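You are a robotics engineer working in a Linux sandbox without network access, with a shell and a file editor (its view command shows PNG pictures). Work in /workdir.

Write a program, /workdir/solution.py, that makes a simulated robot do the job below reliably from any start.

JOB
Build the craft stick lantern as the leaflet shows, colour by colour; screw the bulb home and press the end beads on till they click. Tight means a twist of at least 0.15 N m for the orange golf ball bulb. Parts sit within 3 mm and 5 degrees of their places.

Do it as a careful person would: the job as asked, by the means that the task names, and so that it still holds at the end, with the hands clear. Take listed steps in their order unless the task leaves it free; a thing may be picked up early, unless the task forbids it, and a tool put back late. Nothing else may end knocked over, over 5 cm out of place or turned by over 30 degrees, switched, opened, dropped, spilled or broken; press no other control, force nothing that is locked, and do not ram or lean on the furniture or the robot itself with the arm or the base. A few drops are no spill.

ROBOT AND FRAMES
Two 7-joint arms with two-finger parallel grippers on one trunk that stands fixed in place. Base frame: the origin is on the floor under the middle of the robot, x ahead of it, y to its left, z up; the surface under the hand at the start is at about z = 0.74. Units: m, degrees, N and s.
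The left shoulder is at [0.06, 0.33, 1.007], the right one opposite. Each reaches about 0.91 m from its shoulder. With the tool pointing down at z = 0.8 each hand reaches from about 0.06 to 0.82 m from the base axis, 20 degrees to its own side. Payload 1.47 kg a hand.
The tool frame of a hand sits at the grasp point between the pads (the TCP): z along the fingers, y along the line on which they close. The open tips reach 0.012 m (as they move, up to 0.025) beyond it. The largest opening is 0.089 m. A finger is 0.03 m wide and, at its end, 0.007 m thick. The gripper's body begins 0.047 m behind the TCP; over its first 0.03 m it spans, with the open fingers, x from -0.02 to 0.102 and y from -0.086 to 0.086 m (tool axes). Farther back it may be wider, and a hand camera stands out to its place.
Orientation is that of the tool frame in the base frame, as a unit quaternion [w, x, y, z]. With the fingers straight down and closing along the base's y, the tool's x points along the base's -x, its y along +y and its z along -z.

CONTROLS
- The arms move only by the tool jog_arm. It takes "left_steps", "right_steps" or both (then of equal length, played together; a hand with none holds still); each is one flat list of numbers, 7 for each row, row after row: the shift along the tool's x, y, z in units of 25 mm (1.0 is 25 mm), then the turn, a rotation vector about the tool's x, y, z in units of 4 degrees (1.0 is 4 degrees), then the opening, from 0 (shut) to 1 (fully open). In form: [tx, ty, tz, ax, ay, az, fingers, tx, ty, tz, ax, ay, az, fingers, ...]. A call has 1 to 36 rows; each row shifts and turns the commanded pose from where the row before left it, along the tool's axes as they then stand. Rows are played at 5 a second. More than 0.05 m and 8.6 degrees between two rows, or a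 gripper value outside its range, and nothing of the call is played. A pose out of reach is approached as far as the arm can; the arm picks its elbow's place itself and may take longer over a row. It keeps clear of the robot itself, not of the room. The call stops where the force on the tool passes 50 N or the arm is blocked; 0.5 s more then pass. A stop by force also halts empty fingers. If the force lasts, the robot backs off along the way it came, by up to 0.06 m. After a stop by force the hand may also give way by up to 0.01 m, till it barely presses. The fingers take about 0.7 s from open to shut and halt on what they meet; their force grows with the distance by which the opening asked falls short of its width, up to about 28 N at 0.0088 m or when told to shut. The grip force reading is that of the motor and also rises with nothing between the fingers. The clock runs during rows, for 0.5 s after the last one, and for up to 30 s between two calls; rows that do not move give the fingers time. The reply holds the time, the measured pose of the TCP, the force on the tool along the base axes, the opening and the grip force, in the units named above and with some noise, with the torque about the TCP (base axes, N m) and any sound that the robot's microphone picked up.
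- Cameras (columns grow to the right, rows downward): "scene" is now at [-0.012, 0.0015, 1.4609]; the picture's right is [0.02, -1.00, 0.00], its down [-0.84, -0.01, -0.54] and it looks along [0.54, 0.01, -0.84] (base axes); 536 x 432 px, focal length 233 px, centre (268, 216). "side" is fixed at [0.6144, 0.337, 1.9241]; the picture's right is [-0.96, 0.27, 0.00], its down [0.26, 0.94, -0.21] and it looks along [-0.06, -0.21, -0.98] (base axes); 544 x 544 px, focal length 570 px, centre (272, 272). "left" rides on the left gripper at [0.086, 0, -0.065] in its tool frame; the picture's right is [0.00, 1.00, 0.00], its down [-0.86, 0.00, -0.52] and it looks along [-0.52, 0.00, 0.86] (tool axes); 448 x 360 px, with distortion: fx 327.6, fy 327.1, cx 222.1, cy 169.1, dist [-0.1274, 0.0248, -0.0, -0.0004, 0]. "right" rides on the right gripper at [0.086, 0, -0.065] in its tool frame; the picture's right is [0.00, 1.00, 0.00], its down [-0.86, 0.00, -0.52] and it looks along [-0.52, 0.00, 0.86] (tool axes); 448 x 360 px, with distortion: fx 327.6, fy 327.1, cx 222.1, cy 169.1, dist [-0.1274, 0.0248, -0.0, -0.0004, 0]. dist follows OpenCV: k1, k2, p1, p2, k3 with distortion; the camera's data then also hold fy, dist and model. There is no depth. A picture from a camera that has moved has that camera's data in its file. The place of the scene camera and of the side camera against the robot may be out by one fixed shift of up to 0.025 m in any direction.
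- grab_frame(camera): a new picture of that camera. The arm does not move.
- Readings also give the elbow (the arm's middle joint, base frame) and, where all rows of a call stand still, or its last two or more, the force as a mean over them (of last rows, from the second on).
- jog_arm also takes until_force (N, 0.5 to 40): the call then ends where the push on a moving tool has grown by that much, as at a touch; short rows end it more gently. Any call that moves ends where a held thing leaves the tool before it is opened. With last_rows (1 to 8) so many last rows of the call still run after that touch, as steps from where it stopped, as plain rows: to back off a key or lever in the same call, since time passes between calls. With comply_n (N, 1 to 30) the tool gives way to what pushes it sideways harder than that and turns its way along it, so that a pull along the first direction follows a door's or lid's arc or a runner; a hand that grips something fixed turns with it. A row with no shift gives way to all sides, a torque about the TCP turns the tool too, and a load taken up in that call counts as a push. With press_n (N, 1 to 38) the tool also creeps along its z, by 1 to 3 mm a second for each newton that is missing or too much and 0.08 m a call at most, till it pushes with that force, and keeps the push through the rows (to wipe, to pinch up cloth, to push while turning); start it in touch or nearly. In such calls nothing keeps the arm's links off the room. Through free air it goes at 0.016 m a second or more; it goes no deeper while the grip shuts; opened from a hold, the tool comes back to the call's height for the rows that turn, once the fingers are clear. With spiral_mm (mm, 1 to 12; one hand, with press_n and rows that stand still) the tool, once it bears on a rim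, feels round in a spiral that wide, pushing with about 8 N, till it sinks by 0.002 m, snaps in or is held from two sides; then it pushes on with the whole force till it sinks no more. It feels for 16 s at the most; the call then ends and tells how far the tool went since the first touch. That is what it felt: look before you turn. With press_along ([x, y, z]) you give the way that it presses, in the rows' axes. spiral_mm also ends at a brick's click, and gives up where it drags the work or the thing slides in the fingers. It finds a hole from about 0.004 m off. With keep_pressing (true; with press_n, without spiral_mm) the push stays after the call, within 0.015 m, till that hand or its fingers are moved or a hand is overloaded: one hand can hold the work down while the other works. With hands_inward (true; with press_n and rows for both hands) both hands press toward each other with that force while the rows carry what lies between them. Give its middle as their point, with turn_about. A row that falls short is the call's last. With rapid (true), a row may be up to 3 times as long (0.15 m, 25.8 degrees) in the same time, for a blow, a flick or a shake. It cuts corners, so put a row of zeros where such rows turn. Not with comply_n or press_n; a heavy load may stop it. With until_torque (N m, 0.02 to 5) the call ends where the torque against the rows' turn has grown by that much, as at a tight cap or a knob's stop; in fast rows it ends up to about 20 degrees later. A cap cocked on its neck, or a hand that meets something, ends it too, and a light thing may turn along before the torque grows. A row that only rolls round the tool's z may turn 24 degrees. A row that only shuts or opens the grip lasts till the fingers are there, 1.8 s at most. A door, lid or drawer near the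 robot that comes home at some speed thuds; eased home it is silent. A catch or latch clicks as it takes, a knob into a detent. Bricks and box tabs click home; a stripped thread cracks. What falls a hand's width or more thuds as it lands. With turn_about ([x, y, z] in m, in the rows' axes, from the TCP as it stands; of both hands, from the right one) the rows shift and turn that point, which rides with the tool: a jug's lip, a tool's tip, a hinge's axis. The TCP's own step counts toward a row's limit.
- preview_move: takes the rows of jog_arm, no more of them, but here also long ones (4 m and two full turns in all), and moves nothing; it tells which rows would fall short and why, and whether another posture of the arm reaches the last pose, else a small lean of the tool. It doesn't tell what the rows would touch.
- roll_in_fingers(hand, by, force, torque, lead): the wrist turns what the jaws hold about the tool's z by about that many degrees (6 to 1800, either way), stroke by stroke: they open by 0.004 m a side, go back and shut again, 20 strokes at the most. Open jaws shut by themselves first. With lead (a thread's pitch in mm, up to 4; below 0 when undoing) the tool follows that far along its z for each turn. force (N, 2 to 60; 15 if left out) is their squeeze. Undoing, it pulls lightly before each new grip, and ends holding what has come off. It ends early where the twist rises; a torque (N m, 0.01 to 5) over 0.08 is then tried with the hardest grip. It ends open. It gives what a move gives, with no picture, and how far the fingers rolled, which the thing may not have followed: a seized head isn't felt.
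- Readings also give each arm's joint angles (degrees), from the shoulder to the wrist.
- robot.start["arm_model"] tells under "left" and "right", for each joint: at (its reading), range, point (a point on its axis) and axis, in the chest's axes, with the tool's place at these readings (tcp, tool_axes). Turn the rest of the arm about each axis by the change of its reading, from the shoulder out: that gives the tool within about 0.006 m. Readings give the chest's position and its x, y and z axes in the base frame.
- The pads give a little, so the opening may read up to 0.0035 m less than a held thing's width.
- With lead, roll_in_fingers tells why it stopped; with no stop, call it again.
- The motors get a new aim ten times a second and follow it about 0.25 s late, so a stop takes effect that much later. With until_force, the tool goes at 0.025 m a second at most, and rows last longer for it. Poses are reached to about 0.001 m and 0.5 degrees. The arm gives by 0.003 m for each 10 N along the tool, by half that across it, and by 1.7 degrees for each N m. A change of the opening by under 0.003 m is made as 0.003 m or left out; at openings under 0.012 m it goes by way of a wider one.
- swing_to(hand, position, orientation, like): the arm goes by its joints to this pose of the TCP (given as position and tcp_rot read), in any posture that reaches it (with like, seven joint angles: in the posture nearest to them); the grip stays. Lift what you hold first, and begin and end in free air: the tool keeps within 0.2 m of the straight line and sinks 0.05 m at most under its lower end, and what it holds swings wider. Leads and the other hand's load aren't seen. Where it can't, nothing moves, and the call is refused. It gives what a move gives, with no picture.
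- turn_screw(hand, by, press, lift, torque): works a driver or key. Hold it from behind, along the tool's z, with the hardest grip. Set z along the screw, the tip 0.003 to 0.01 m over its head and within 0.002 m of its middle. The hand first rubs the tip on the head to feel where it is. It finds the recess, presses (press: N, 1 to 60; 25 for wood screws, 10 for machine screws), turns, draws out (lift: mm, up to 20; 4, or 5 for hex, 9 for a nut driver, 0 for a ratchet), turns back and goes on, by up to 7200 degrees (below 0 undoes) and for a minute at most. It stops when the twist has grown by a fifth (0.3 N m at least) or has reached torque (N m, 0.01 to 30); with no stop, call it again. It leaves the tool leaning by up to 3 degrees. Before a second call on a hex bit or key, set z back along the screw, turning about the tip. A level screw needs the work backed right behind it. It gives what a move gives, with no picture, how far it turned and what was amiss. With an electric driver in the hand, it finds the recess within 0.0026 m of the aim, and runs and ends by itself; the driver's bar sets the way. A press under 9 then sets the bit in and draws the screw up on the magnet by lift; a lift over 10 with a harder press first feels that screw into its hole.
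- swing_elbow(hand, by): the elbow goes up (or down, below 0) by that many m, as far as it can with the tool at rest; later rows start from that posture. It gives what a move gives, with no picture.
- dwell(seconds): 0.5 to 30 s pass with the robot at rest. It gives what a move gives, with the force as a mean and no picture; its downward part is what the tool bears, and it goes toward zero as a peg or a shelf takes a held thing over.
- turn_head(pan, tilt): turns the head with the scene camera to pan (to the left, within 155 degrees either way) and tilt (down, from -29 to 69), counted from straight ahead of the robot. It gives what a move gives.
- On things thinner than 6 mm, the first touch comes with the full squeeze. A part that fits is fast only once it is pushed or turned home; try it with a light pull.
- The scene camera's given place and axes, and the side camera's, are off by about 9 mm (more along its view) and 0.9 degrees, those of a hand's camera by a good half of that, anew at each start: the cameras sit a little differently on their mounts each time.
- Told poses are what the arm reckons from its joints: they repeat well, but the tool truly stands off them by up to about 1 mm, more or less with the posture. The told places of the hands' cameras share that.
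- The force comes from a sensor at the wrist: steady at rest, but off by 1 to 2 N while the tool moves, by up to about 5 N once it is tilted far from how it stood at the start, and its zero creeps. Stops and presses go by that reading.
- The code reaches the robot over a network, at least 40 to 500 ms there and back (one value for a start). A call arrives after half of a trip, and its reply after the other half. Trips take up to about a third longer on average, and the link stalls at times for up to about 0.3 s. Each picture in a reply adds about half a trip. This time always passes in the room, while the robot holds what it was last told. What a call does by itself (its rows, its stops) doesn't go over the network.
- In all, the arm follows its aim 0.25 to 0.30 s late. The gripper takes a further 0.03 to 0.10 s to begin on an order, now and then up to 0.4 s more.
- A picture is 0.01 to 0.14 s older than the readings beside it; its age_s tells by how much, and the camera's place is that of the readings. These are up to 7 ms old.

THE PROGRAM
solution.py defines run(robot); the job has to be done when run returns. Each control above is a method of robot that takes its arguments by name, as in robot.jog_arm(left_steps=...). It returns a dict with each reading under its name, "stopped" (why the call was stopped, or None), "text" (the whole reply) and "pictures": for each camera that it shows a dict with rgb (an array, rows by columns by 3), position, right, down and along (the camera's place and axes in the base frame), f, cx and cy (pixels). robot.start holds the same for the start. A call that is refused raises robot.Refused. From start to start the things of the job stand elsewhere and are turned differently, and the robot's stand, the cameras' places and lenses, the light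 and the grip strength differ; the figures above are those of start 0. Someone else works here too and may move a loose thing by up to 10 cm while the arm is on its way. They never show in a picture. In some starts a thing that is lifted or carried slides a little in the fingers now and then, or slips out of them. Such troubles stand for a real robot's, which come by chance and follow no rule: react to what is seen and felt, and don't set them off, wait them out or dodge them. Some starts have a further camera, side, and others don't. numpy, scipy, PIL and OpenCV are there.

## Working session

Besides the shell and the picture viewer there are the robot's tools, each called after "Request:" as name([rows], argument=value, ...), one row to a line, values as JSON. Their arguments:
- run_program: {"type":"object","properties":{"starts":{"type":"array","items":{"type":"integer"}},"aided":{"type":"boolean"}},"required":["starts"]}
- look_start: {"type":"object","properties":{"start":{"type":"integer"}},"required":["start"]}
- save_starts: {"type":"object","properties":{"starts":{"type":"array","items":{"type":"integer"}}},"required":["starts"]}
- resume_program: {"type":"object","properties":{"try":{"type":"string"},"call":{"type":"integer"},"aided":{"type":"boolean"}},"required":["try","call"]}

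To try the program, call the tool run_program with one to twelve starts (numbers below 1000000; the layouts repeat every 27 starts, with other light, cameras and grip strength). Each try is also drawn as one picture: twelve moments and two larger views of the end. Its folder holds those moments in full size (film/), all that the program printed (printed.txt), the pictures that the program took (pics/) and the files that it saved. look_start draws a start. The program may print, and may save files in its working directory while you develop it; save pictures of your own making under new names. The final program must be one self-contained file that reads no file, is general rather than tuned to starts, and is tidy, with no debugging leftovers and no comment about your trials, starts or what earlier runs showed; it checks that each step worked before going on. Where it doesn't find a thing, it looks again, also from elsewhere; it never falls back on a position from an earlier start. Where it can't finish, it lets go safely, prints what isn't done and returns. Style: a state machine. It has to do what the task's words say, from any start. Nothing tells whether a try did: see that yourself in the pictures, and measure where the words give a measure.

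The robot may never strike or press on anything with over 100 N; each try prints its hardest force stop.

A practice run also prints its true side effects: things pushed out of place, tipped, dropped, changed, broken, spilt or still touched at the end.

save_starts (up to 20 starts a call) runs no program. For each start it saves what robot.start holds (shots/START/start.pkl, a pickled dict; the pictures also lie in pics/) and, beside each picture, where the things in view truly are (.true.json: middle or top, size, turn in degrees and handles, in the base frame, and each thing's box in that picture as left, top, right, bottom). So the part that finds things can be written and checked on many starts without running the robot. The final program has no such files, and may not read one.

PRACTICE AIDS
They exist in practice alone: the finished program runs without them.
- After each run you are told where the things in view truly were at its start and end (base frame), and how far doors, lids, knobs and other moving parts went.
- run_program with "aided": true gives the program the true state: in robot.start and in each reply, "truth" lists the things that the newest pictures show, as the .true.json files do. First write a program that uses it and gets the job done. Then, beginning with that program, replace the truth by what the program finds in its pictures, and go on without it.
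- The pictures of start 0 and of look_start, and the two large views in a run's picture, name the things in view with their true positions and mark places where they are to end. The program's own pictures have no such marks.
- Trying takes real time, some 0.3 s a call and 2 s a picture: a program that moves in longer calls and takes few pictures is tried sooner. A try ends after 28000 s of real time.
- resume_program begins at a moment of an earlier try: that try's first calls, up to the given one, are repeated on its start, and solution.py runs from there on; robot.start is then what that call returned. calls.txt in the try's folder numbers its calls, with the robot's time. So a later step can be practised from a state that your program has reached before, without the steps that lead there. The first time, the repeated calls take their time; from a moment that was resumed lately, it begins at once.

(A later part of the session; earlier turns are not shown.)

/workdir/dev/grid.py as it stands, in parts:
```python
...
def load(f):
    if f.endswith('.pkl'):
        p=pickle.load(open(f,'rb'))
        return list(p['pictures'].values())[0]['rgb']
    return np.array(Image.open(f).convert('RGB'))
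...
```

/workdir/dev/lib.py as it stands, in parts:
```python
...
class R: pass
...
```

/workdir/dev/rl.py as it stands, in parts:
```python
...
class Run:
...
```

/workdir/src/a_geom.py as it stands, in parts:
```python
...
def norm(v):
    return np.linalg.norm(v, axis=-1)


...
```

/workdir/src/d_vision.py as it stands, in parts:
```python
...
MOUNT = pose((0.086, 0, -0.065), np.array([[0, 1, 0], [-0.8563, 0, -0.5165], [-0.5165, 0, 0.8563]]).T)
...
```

```bash
cd /workdir/dev; cat > t85.py <<'E'
from rl import *
import os
D=[]
for name in ('025_start61','025_start74','024_start41','024_start49','025_start70'):
    r=Run(name)
    for n,(arm,tcp,gap,_) in sorted(r.shots.items()):
        p=json.load(open(f'/workdir/runs/{name}/pics/{r.files[n]}.json'))
        axes=np.column_stack([p['right'],p['down'],p['along']]); R=axes@MOUNT[:3,:3].T
        d=np.array(p['position'])-R@MOUNT[:3,3]-tcp; D.append(d)
        if norm(d)>0.0012 or (name=='025_start61' and n<22): print(name,n,(d*1000).round(1),p.get('age_s'))
D=np.array(D)*1000; print(D.mean(0),D.std(0),np.percentile(norm(D),(50,90,99,100)),len(D)); print(p.keys(), p)
E
python t85.py; grep -n "grab" ../runs/025_start61/calls.txt | head -2
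```

```text
025_start61 7 [-0.6 -0.6  0.4] 0.034
025_start61 10 [-0.7 -0.5  0.5] 0.029
025_start61 13 [-0.5 -0.8  0.6] 0.043
025_start61 16 [-1.1  0.   0.4] 0.047
025_start61 20 [-0.9 -0.8  0.1] 0.033
025_start61 42 [0.4 1.2 0.3] 0.033
025_start61 68 [-0.9  0.   0.8] 0.029
025_start61 105 [-0.9 -0.7  0.7] 0.046
025_start61 113 [-1.3 -0.5  0.5] 0.041
025_start61 117 [-1.3 -0.5  0.5] 0.024
025_start61 142 [-1.  -0.9  0.3] 0.047
025_start61 146 [-0.8 -1.   0.3] 0.047
025_start61 209 [ 0.5  1.2 -0.1] 0.037
025_start61 221 [ 0.3  1.2 -0.1] 0.041
025_start61 225 [0.8 0.9 0. ] 0.034
025_start61 241 [0.6 1.1 0.2] 0.053
025_start61 258 [-1.1 -0.1  0.4] 0.04
025_start61 277 [-0.8 -0.7  0.7] 0.052
025_start61 280 [-1.  -0.7  0.3] 0.05
025_start61 297 [-0.9 -0.7  0.6] 0.033
025_start61 313 [-1.2 -0.4  0.2] 0.025
025_start61 316 [-0.9 -0.8  0.3] 0.022
025_start61 328 [-1.3 -0.2  0.5] 0.041
025_start61 335 [-1.2 -0.1  0.2] 0.054
025_start61 347 [-0.9 -0.8  0.3] 0.026
025_start61 350 [-1.2 -0.3  0.3] 0.039
025_start61 354 [-1.1 -0.5  0.2] 0.043
025_start61 359 [-1.2 -0.8  0.5] 0.039
025_start61 381 [ 0.1  1.3 -0. ] 0.027
025_start61 414 [-1.4 -0.5  0.4] 0.032
025_start61 418 [-1.1 -0.5  0.6] 0.035
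025_start61 422 [-1.  -0.5  0.5] 0.039
025_start61 443 [-0.8 -0.8 -0.7] 0.043
025_start61 450 [-1.1 -0.5  0.5] 0.053
025_start61 454 [-1.  -0.7  0.6] 0.05
025_start61 465 [-1.2 -0.1  0.1] 0.046
025_start61 551 [ 0.3  1.2 -0.2] 0.022
025_start61 570 [ 0.9  1.  -0. ] 0.022
025_start61 585 [ 0.2  1.2 -0.3] 0.026
025_start61 593 [0.2 1.3 0.2] 0.04
025_start61 652 [-1.2 -0.   0.2] 0.028
025_start61 679 [-0.8 -0.9  0.4] 0.028
025_start61 682 [-1.2 -0.7  0.4] 0.054
025_start61 689 [-1.2 -0.3  0.6] 0.03
025_start61 693 [-1.  -1.   0.4] 0.029
025_start61 737 [-1.  -0.7  0.3] 0.049
025_start61 759 [-1.2  0.1  0.3] 0.053
025_start61 766 [-1.3 -0.2 -0. ] 0.027
025_start61 770 [-1.3 -0.1  0.2] 0.037
025_start61 789 [-1.  -0.9  0.5] 0.022
025_start61 792 [-1.1 -0.5  0.5] 0.024
025_start61 795 [-1.1 -0.7 -0.1] 0.045
025_start61 799 [-1.1 -0.8  0.3] 0.025
025_start61 807 [-0.9 -0.6  0.5] 0.053
025_start61 824 [-1.3 -0.5  0.3] 0.023
025_start61 827 [-1.4 -0.1  0.1] 0.028
025_start61 831 [-1.3 -0.4  0.3] 0.036
025_start61 834 [-1.2 -0.3  0.2] 0.026
025_start61 839 [-1.2 -0.5  0.3] 0.027
025_start61 869 [-1.  -0.8  0.6] 0.038
025_start74 7 [ 0.5 -1.3  0.7] 0.03
025_start74 10 [ 0.5 -1.2  0.7] 0.05
025_start74 13 [ 1.  -1.3  0.7] 0.05
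025_start74 21 [ 0.  -1.4  0.3] 0.033
025_start74 24 [ 0.4 -1.2  0.9] 0.042
025_start74 27 [ 0.6 -1.1  0.8] 0.026
025_start74 30 [ 0.8 -1.2  0.6] 0.052
025_start74 33 [ 0.5 -1.6  0.5] 0.033
025_start74 36 [ 0.4 -0.8  0.8] 0.048
025_start74 66 [ 0.  -1.5  0.5] 0.022
025_start74 70 [ 0.1 -1.6  0.2] 0.035
025_start74 74 [ 0.1 -1.3  0.5] 0.032
025_start74 88 [ 0.5 -0.9  0.6] 0.039
025_start74 92 [ 0.2 -1.2  0.4] 0.052
025_start74 97 [ 0.7 -1.6  0.4] 0.022
025_start74 100 [ 0.2 -1.6  0.3] 0.027
025_start74 104 [ 0.5 -1.4  0.8] 0.028
025_start74 107 [ 0.7 -1.2  0.8] 0.027
025_start74 111 [ 0.5 -1.2  0.1] 0.021
025_start74 117 [ 0.5 -1.3  0.3] 0.044
025_start74 121 [ 0.6 -1.1  0.6] 0.031
025_start74 126 [ 0.5 -1.   0.6] 0.025
025_start74 130 [ 0.6 -1.   0.4] 0.044
025_start74 143 [ 0.2 -1.5  0.6] 0.036
025_start74 146 [ 0.4 -1.6  0.4] 0.049
025_start74 150 [ 0.1 -1.4  0.3] 0.025
025_start74 154 [ 0.1 -1.7  0.5] 0.048
025_start74 158 [ 0.  -1.3  0.3] 0.043
025_start74 161 [ 0.4 -1.4  0.4] 0.031
025_start74 164 [ 0.4 -1.5  0.3] 0.033
025_start74 168 [ 0.1 -1.3  0.4] 0.048
025_start74 173 [ 0.6 -1.2  0.6] 0.036
025_start74 177 [ 0.5 -1.4  0.5] 0.046
025_start74 180 [ 0.1 -1.4  0.4] 0.022
025_start74 247 [-0.9  0.9  0.2] 0.02
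025_start74 271 [-1.1  0.5  0.1] 0.035
025_start74 275 [-1.2  0.2 -0.2] 0.041
025_start74 321 [-0.9  0.9 -0.1] 0.044
025_start74 367 [-1.   0.6 -0.1] 0.03
025_start74 371 [-0.8  1.  -0. ] 0.036
025_start74 406 [-1.   0.7  0. ] 0.031
025_start74 473 [-0.9  0.8  0.1] 0.033
025_start74 543 [ 0.7 -1.5  0.4] 0.023
025_start74 547 [ 0.4 -1.5  0.3] 0.042
025_start74 551 [ 0.2 -1.4  0.2] 0.041
025_start74 555 [ 0.7 -1.1  0.5] 0.045
025_start74 558 [ 0.5 -1.   0.5] 0.03
025_start74 562 [ 0.5 -1.3  0.8] 0.046
025_start74 571 [ 0.6 -1.4  0.7] 0.021
025_start74 598 [-0.7  1.1  0.1] 0.041
025_start74 603 [-0.7  1.   0.1] 0.05
025_start74 614 [ 0.2 -1.4  0.3] 0.03
025_start74 618 [ 0.2 -1.4  0.3] 0.027
025_start74 622 [-0.1 -1.5  0.7] 0.031
025_start74 626 [ 0.1 -1.5  0.5] 0.032
025_start74 637 [ 0.4 -1.3  0.5] 0.042
025_start74 642 [ 0.3 -1.1  0.6] 0.036
025_start74 662 [ 0.  -1.7  0.5] 0.031
025_start74 665 [ 0.3 -1.1  0.5] 0.051
025_start74 668 [ 0.5 -1.6  0.8] 0.022
025_start74 672 [ 0.2 -1.7  0.5] 0.036
025_start74 676 [ 0.2 -1.7  0.1] 0.025
025_start74 680 [-0.2 -1.4  0.5] 0.041
025_start74 684 [ 0.4 -1.5  0.6] 0.021
025_start74 691 [ 0.4 -1.1  0.4] 0.038
025_start74 696 [ 0.3 -1.2  0.5] 0.035
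025_start74 714 [ 0.3 -1.9  0.6] 0.02
025_start74 717 [ 0.8 -1.2  0.6] 0.036
025_start74 726 [ 0.8 -1.2  0.8] 0.046
025_start74 730 [ 0.4 -1.1  0.6] 0.026
025_start74 734 [ 0.7 -1.2  0.7] 0.025
025_start74 738 [ 0.5 -1.2  0.7] 0.034
025_start74 750 [ 0.4 -1.3  0.6] 0.032
025_start74 765 [ 0.8 -1.1  0.6] 0.044
025_start74 771 [ 0.5 -1.3  0.6] 0.028
025_start74 776 [ 0.4 -1.3  0.5] 0.023
025_start74 780 [ 0.6 -1.4  0.7] 0.036
025_start74 784 [ 0.7 -1.6  0.8] 0.022
025_start74 792 [ 0.3 -1.4  0.6] 0.036
025_start74 795 [ 0.3 -1.6  0.6] 0.025
025_start74 798 [ 0.1 -1.5  0.2] 0.028
025_start74 801 [ 0.6 -1.3  0.5] 0.035
025_start74 805 [ 0.2 -1.3  0.7] 0.048
025_start74 809 [ 0.1 -1.2  0.7] 0.034
025_start74 813 [ 0.3 -1.2  0.7] 0.023
025_start74 821 [ 0.5 -1.5  0.5] 0.028
025_start74 824 [ 0.4 -1.5  0.5] 0.045
025_start74 831 [ 0.2 -1.6  0.4] 0.044
025_start74 852 [ 0.3 -1.4  0.7] 0.021
025_start74 855 [ 0.2 -1.3  0.5] 0.032
024_start41 7 [-0.3  1.3  0.4] 0.134
024_start41 17 [-0.7  1.4  0.2] 0.119
024_start41 27 [-0.4  1.   0.6] 0.137
024_start41 30 [0.1 1.2 0.7] 0.123
024_start41 33 [-0.3  1.   0.7] 0.104
024_start41 40 [ 1.2 -0.3  0.2] 0.132
024_start41 43 [ 1.1 -0.4  0.3] 0.112
024_start41 54 [ 1.2 -0.7  0.4] 0.127
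024_start41 60 [ 1.1 -0.2 -0.4] 0.105
024_start41 65 [-0.1  1.2  0.3] 0.134
024_start41 73 [-0.4  1.2  0.3] 0.107
024_start41 77 [-0.2  1.3  0.4] 0.123
024_start41 80 [0.1 1.2 0.5] 0.116
024_start41 84 [-0.3  1.1  0.5] 0.134
024_start41 132 [0.1 1.2 0.4] 0.113
024_start41 146 [ 1.2 -0.6  0. ] 0.114
024_start41 182 [ 1.2 -0.6 -0.1] 0.102
024_start41 284 [ 1.1 -0.6  0.1] 0.132
024_start41 303 [ 1.3 -0.1  0.1] 0.102
024_start41 322 [ 1.2 -0.7  0.1] 0.128
024_start41 334 [ 1.1 -0.5 -0.3] 0.103
024_start41 372 [ 1.  -0.6  0.1] 0.112
024_start41 412 [ 1.2 -0.3  0.2] 0.113
024_start41 420 [-0.6  1.4  0.3] 0.124
024_start41 424 [-0.8  1.6  0.2] 0.125
024_start41 428 [-0.4  1.4  0.4] 0.114
024_start41 445 [-0.4  0.8  0.8] 0.128
024_start41 471 [ 1.5 -0.4 -0.1] 0.113
024_start41 492 [-0.3  1.5  0.2] 0.111
024_start41 496 [-0.4  1.3  0.5] 0.122
024_start41 500 [-0.5  1.5  0.6] 0.127
024_start41 505 [-0.2  1.2  0.5] 0.112
024_start41 509 [ 1.2 -0.4  0.1] 0.118
024_start41 513 [-0.2  1.3  0.6] 0.106
024_start41 517 [ 1.1 -0.2  0.5] 0.124
024_start41 521 [-0.4  1.2  0.4] 0.127
024_start41 529 [-0.1  1.2  0.2] 0.117
024_start41 532 [-0.5  1.4  0.7] 0.113
024_start41 536 [-0.2  1.2  0.3] 0.105
024_start41 541 [-0.2  1.2  0.3] 0.124
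024_start41 545 [-0.1  1.3  0.3] 0.114
024_start41 548 [-0.5  1.1  0.1] 0.131
024_start41 552 [-0.7  1.1  0.3] 0.107
024_start41 556 [-0.5  1.4  0.2] 0.111
024_start41 560 [-0.4  1.2  0.5] 0.113
024_start41 565 [-0.4  1.3  0.3] 0.111
024_start41 572 [-0.2  1.3  0.3] 0.106
024_start41 577 [-0.4  1.1  0.4] 0.112
024_start41 592 [1.2 0.  0.1] 0.127
024_start41 643 [ 1.1 -0.7  0.4] 0.115
024_start41 656 [-0.7  1.1  0.3] 0.104
024_start41 660 [-0.4  1.5  0.4] 0.115
024_start41 664 [-0.6  1.1  0.3] 0.124
024_start41 668 [-0.1  1.4  0.1] 0.111
024_start41 672 [-0.2  1.4  0.2] 0.105
024_start41 677 [-0.5  1.4  0.3] 0.133
024_start41 681 [-0.8  1.3  0.4] 0.118
024_start41 697 [-0.3  1.1  0.7] 0.136
024_start41 700 [-0.4  1.2  0.7] 0.115
024_start41 708 [-0.4  1.1  0.3] 0.116
024_start41 712 [-0.3  1.2  0.4] 0.128
024_start41 723 [-0.2  1.5  0.2] 0.107
024_start41 728 [-0.4  1.2  0.3] 0.106
024_start41 749 [-0.5  1.2  0.2] 0.129
024_start41 756 [-0.2  1.3  0.1] 0.112
024_start41 760 [-0.1  1.1  0.5] 0.135
024_start41 768 [-0.3  1.2  0.3] 0.107
024_start41 772 [-0.5  1.5  0.4] 0.107
024_start41 776 [ 1.4 -0.5  0.2] 0.115
024_start41 780 [-0.4  1.5  0.3] 0.121
024_start41 783 [-0.3  1.2  0.2] 0.136
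024_start41 787 [-0.1  1.4  0.3] 0.133
024_start41 790 [-0.1  1.3  0.6] 0.129
024_start41 794 [-0.2  1.4  0.7] 0.118
024_start41 798 [-0.5  1.2  0.2] 0.112
024_start41 818 [ 1.2 -0.5  0.1] 0.111
024_start41 844 [-0.4  1.3  0.4] 0.107
024_start41 847 [-0.5  1.1  0.2] 0.117
024_start41 851 [-0.5  1.2  0.2] 0.13
024_start49 10 [-0.2 -1.3  0.6] 0.046
024_start49 13 [-0.6 -1.2  0.9] 0.02
024_start49 17 [-0.9 -0.9  0.5] 0.036
024_start49 21 [-0.6 -1.5  0.2] 0.031
024_start49 24 [-0.5 -1.3  0.9] 0.049
024_start49 27 [-0.4 -1.2  0.9] 0.04
024_start49 31 [-0.6 -1.1  0.5] 0.042
024_start49 44 [0.1 1.2 0.4] 0.047
024_start49 63 [-0.5 -1.2  0.1] 0.048
024_start49 69 [-0.8 -0.9  0.5] 0.031
024_start49 73 [-0.9 -0.9  0.8] 0.043
024_start49 77 [-1.  -1.   0.8] 0.024
024_start49 85 [-0.7 -0.9  0.5] 0.04
024_start49 98 [-0.2 -1.2  0.6] 0.028
024_start49 112 [-1.  -1.6  0.6] 0.035
024_start49 115 [-1.1 -1.2  0.6] 0.027
024_start49 228 [-0.3  1.3  0. ] 0.026
024_start49 236 [-0.2  1.3  0.1] 0.048
024_start49 248 [-0.   1.2  0.3] 0.042
024_start49 251 [-0.1  1.4 -0. ] 0.038
024_start49 334 [-0.   1.2  0.4] 0.022
024_start49 408 [-0.6 -0.8  0.7] 0.042
024_start49 454 [-0.8 -0.9  0.3] 0.026
024_start49 458 [-0.8 -1.   0.3] 0.031
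024_start49 468 [-0.4 -1.4  0.3] 0.028
024_start49 471 [-0.5 -1.3  0.4] 0.03
024_start49 475 [-0.4 -1.4  0.6] 0.045
024_start49 480 [-0.5 -1.3  0.5] 0.034
024_start49 484 [-0.6 -1.6  0.6] 0.042
024_start49 487 [-0.7 -1.6  0.3] 0.03
024_start49 496 [-0.8 -0.8  0.3] 0.028
024_start49 500 [-0.8 -0.8  0.4] 0.019
024_start49 508 [-0.6 -1.1  0.7] 0.049
024_start49 512 [-0.3 -1.2  0.2] 0.037
024_start49 517 [-0.8 -1.   0.7] 0.043
024_start49 529 [-0.9 -1.4  0.2] 0.041
024_start49 533 [-0.7 -1.6  0. ] 0.043
024_start49 537 [-0.8 -1.2  0.1] 0.021
024_start49 543 [-0.9 -0.8  0.4] 0.027
024_start49 555 [-0.7 -0.9  0.5] 0.045
024_start49 563 [-0.2 -1.2  0.3] 0.045
024_start49 620 [-0.2  1.3 -0. ] 0.046
024_start49 624 [-0.2 -1.1  0.4] 0.04
024_start49 627 [-0.5 -1.1  0.3] 0.048
024_start49 630 [-1.  -0.8  0.3] 0.036
024_start49 638 [-0.7 -0.9  0.5] 0.026
024_start49 646 [-0.4 -1.4  0.6] 0.04
024_start49 649 [-0.8 -1.5  0.7] 0.034
024_start49 653 [-0.5 -1.4  0.6] 0.019
024_start49 656 [-0.4 -1.2  0.2] 0.033
024_start49 665 [-0.1 -1.2  0.7] 0.043
024_start49 685 [-0.3 -1.3  0.4] 0.023
024_start49 689 [-0.7 -1.   0.5] 0.044
024_start49 693 [-0.6 -1.   0.5] 0.036
024_start49 697 [-0.5 -1.1  0.5] 0.034
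024_start49 701 [-0.6 -1.   0.5] 0.039
024_start49 713 [-0.6 -1.   0.5] 0.04
024_start49 740 [-0.7 -1.   0.5] 0.019
024_start49 744 [-0.9 -1.3  0.2] 0.031
024_start49 748 [-0.6 -1.3  0.3] 0.04
024_start49 752 [-0.6 -1.1  0.3] 0.048
024_start49 756 [-0.7 -0.9  0.4] 0.029
024_start49 763 [-1.1 -0.9  0.2] 0.035
024_start49 767 [-1.  -1.   0.4] 0.027
024_start49 775 [-0.9 -1.   0.1] 0.02
024_start49 794 [-0.5 -1.1  0.2] 0.049
024_start49 797 [-0.8 -1.2  0.5] 0.027
024_start49 800 [-0.6 -1.6  0.5] 0.019
024_start49 804 [-0.7 -1.3  0.3] 0.049
024_start49 808 [-0.6 -1.3  0.4] 0.044
024_start49 812 [-0.7 -1.2  0.3] 0.026
024_start49 820 [-0.6 -0.9  0.5] 0.043
024_start49 842 [-0.8 -0.9  0.5] 0.027
025_start70 7 [-0.9 -1.3  0.8] 0.078
025_start70 10 [-0.8 -1.2  0.4] 0.069
025_start70 13 [-1.1 -1.2  0.7] 0.084
025_start70 17 [-0.8 -1.9  0.4] 0.083
025_start70 21 [-0.9 -1.   0.2] 0.077
025_start70 24 [-0.8 -1.6  1.3] 0.094
025_start70 27 [-0.7 -1.2  0.7] 0.075
025_start70 30 [-0.9 -0.9  0.7] 0.08
025_start70 33 [-0.9 -1.4  0.6] 0.075
025_start70 36 [-0.9 -1.   0.9] 0.1
025_start70 43 [-0.   1.3 -0.1] 0.085
025_start70 51 [0.2 1.6 0.1] 0.096
025_start70 62 [-0.7 -1.4  0.4] 0.079
025_start70 68 [-1.1 -0.9  0.9] 0.094
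025_start70 72 [-1.  -1.1  1.1] 0.087
025_start70 76 [-1.  -0.8  0.7] 0.077
025_start70 80 [-1.  -1.3  0.8] 0.094
025_start70 83 [-1.  -0.8  0.7] 0.099
025_start70 87 [-1.  -1.   0.6] 0.087
025_start70 92 [-1.1 -1.1  0.5] 0.098
025_start70 96 [-0.9 -1.1  0.8] 0.076
025_start70 109 [-0.7 -1.5  0.6] 0.069
025_start70 112 [-0.9 -1.7  0.9] 0.068
025_start70 117 [-1.1 -1.3  0.6] 0.086
025_start70 121 [-0.8 -1.1  0.8] 0.099
025_start70 125 [-0.9 -1.   0.6] 0.077
025_start70 129 [-0.7 -1.   0.5] 0.077
025_start70 132 [-1.  -1.   0.6] 0.082
025_start70 136 [-0.7 -1.2  0.5] 0.1
025_start70 141 [-0.7 -1.   0.6] 0.094
025_start70 145 [-0.9 -1.4  0.6] 0.085
025_start70 148 [-0.7 -1.5  0.6] 0.09
025_start70 168 [0.3 1.4 0.1] 0.086
025_start70 172 [0.2 1.3 0.2] 0.078
025_start70 177 [ 0.2  1.3 -0.1] 0.08
025_start70 181 [-0.1  1.5  0.4] 0.089
025_start70 184 [-0.2  1.6 -0. ] 0.083
025_start70 188 [ 0.1  1.6 -0. ] 0.102
025_start70 192 [-0.1  1.4  0.2] 0.071
025_start70 196 [-0.3  1.4  0.1] 0.09
025_start70 227 [-0.1  1.5  0.2] 0.08
025_start70 231 [0.1 1.4 0.3] 0.069
025_start70 235 [-0.1  1.3  0.3] 0.075
025_start70 273 [ 0.2  1.2 -0.1] 0.078
025_start70 280 [0.1 1.3 0.4] 0.095
025_start70 285 [-0.   1.3  0. ] 0.084
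025_start70 289 [-0.1  1.4 -0.2] 0.093
025_start70 292 [0.1 1.2 0.4] 0.08
025_start70 316 [0.1 1.4 0.5] 0.101
025_start70 321 [0.  1.1 0.4] 0.096
025_start70 325 [-0.1  1.4  0.2] 0.075
025_start70 328 [-0.3  1.5  0.1] 0.094
025_start70 332 [-0.2  1.4  0.2] 0.094
025_start70 336 [-0.3  1.5 -0.3] 0.087
025_start70 340 [-0.   1.5  0.1] 0.085
025_start70 395 [0.  1.3 0.2] 0.098
025_start70 398 [-0.1  1.2  0.1] 0.099
025_start70 414 [0.1 1.2 0.1] 0.069
025_start70 417 [ 0.1  1.2 -0.1] 0.094
025_start70 421 [0.  1.5 0.1] 0.093
025_start70 426 [0.2 1.3 0.3] 0.087
025_start70 438 [-1.3 -1.3  0.7] 0.086
025_start70 442 [-1.  -0.9  0.7] 0.076
025_start70 446 [-1.2 -0.7  0.9] 0.075
025_start70 455 [-1.  -0.7  0.4] 0.098
025_start70 458 [-1.2 -1.4  0.6] 0.075
025_start70 462 [-0.9 -1.3  0.9] 0.099
025_start70 466 [-0.9 -1.   0.4] 0.069
025_start70 470 [-1.  -1.1  0.3] 0.077
025_start70 473 [-1.1 -1.3  0.6] 0.07
025_start70 476 [-0.9 -1.2  0.4] 0.098
025_start70 480 [-0.7 -1.3  0.5] 0.074
025_start70 485 [-1.  -1.1  0.7] 0.079
025_start70 489 [-0.6 -1.4  0.4] 0.072
025_start70 492 [-0.8 -1.7  0.6] 0.096
025_start70 497 [-1.2 -0.9  0.7] 0.101
025_start70 501 [-1.2 -1.   0.6] 0.08
025_start70 505 [-1.2 -1.1  0.7] 0.069
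025_start70 509 [-1.  -0.9  0.5] 0.094
025_start70 512 [-1.2 -0.8  0.8] 0.082
025_start70 516 [-1.1 -0.9  0.7] 0.087
025_start70 521 [-1.2 -0.8  0.7] 0.099
025_start70 525 [-1.  -1.2  0.8] 0.097
025_start70 528 [-0.6 -1.1  0.8] 0.099
025_start70 533 [-0.9 -1.5  0.4] 0.1
025_start70 537 [-0.8 -1.6  0.5] 0.09
025_start70 541 [-0.9 -1.5  0.6] 0.078
025_start70 545 [-1.2 -1.2  0.8] 0.092
025_start70 548 [-1.3 -1.   0.8] 0.074
025_start70 552 [-1.3 -1.1  0.9] 0.076
025_start70 557 [-1.2 -1.   0.4] 0.098
025_start70 561 [-0.9 -1.1  1. ] 0.1
025_start70 564 [-0.9 -1.4  0.5] 0.085
025_start70 604 [0.3 1.3 0.3] 0.071
025_start70 609 [-1.3 -1.   0.5] 0.074
025_start70 613 [-0.8 -1.   0.6] 0.07
025_start70 617 [-1.5 -1.1  0.8] 0.075
025_start70 621 [-1.  -1.1  0.8] 0.077
025_start70 624 [-1.1 -1.1  0.5] 0.086
025_start70 628 [-1.3 -1.3  0.7] 0.09
025_start70 633 [-1.  -1.1  0.6] 0.088
025_start70 649 [-0.8 -1.6  0.7] 0.092
025_start70 652 [-0.9 -1.5  0.5] 0.086
025_start70 655 [-1.1 -1.4  0.5] 0.1
025_start70 659 [-1.  -1.5  0.3] 0.098
025_start70 663 [-0.9 -1.6  0.6] 0.092
025_start70 667 [-1.1 -1.4  0.3] 0.073
025_start70 671 [-1.  -1.2  0.6] 0.071
025_start70 674 [-0.9 -1.   0.5] 0.093
025_start70 678 [-0.9 -1.1  0.4] 0.093
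025_start70 683 [-1.  -1.2  0.7] 0.08
025_start70 700 [-1.1 -0.8  0.6] 0.087
025_start70 703 [-0.9 -1.2  0.7] 0.083
025_start70 707 [-1.  -1.3  0.4] 0.08
025_start70 711 [-1.  -1.3  0.8] 0.094
025_start70 715 [-0.7 -1.7  0.9] 0.074
025_start70 719 [-1.  -1.5  0.4] 0.092
025_start70 723 [-0.9 -1.   0.6] 0.071
025_start70 726 [-0.9 -1.2  0.5] 0.093
025_start70 730 [-1.3 -1.3  0.6] 0.07
025_start70 735 [-1.1 -0.9  0.5] 0.093
025_start70 752 [-0.8 -1.4  0.7] 0.09
025_start70 755 [-1.  -1.7  0.4] 0.094
025_start70 758 [-1.1 -1.4  0.7] 0.088
025_start70 763 [-1.4 -1.2  0.5] 0.083
025_start70 767 [-1.3 -1.1  0.6] 0.096
025_start70 771 [-1.3 -1.   0.6] 0.088
025_start70 775 [-1.  -1.4  0.3] 0.09
025_start70 778 [-1.1 -1.   0.5] 0.079
025_start70 782 [-1.3 -1.2  0.6] 0.099
025_start70 787 [-0.8 -1.   0.6] 0.095
[-0.2406 -0.0805  0.2478] [0.6351 0.9018 0.2802] [1.119  1.618  1.9537 2.213 ] 1029
dict_keys(['position', 'right', 'down', 'along', 'f', 'cx', 'cy', 'fy', 'dist', 'model', 'age_s']) {'position': [0.6013, 0.0531, 1.0195], 'right': [0.829, -0.5593, -0.0016], 'down': [-0.4775, -0.7091, 0.5189], 'along': [-0.2914, -0.4294, -0.8548], 'f': 327.6, 'cx': 222.1, 'cy': 169.1, 'fy': 327.1, 'dist': [-0.1274, 0.0248, -0.0, -0.0004, 0], 'model': 'radial', 'age_s': 0.095}
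7:7 14.0 s grab_frame
10:10 19.3 s grab_frame
```

```bash
cd /workdir && wc -l src/*.py && cat dev/build.sh && awk 'length>120{print FILENAME": "FNR}' src/*.py; ls runs | tail -15; df -h . | tail -1
```

```text
    82 src/a_geom.py
   219 src/b_arm.py
   133 src/c_models.py
   230 src/d_vision.py
   147 src/e_find.py
   261 src/f_kinds.py
   205 src/g_world.py
   320 src/h_plan.py
   101 src/i_crew.py
   587 src/j_job.py
  2285 total
#!/bin/bash
# usage: build.sh [python assignments]
cd /workdir
{ cat src/*.py; echo; echo "RESUME=None; STOP_AFTER=0; TORTURE=None; NEAR=False; VERBOSE=1"; echo "$1"; cat dev/harness.py; } > solution.py
python -c "import ast;ast.parse(open('solution.py').read())" && python -m pyflakes solution.py 2>/dev/null | grep -v redefinition | head
src/i_crew.py: 20
src/j_job.py: 74
src/j_job.py: 210
024_start46
024_start47
024_start48
024_start49
024_start51
025_start54
025_start56
025_start59
025_start61
025_start66
025_start70
025_start73
025_start74
025_start75
025_start78
/dev/vda        252G  6.1G   76G   8% /
```

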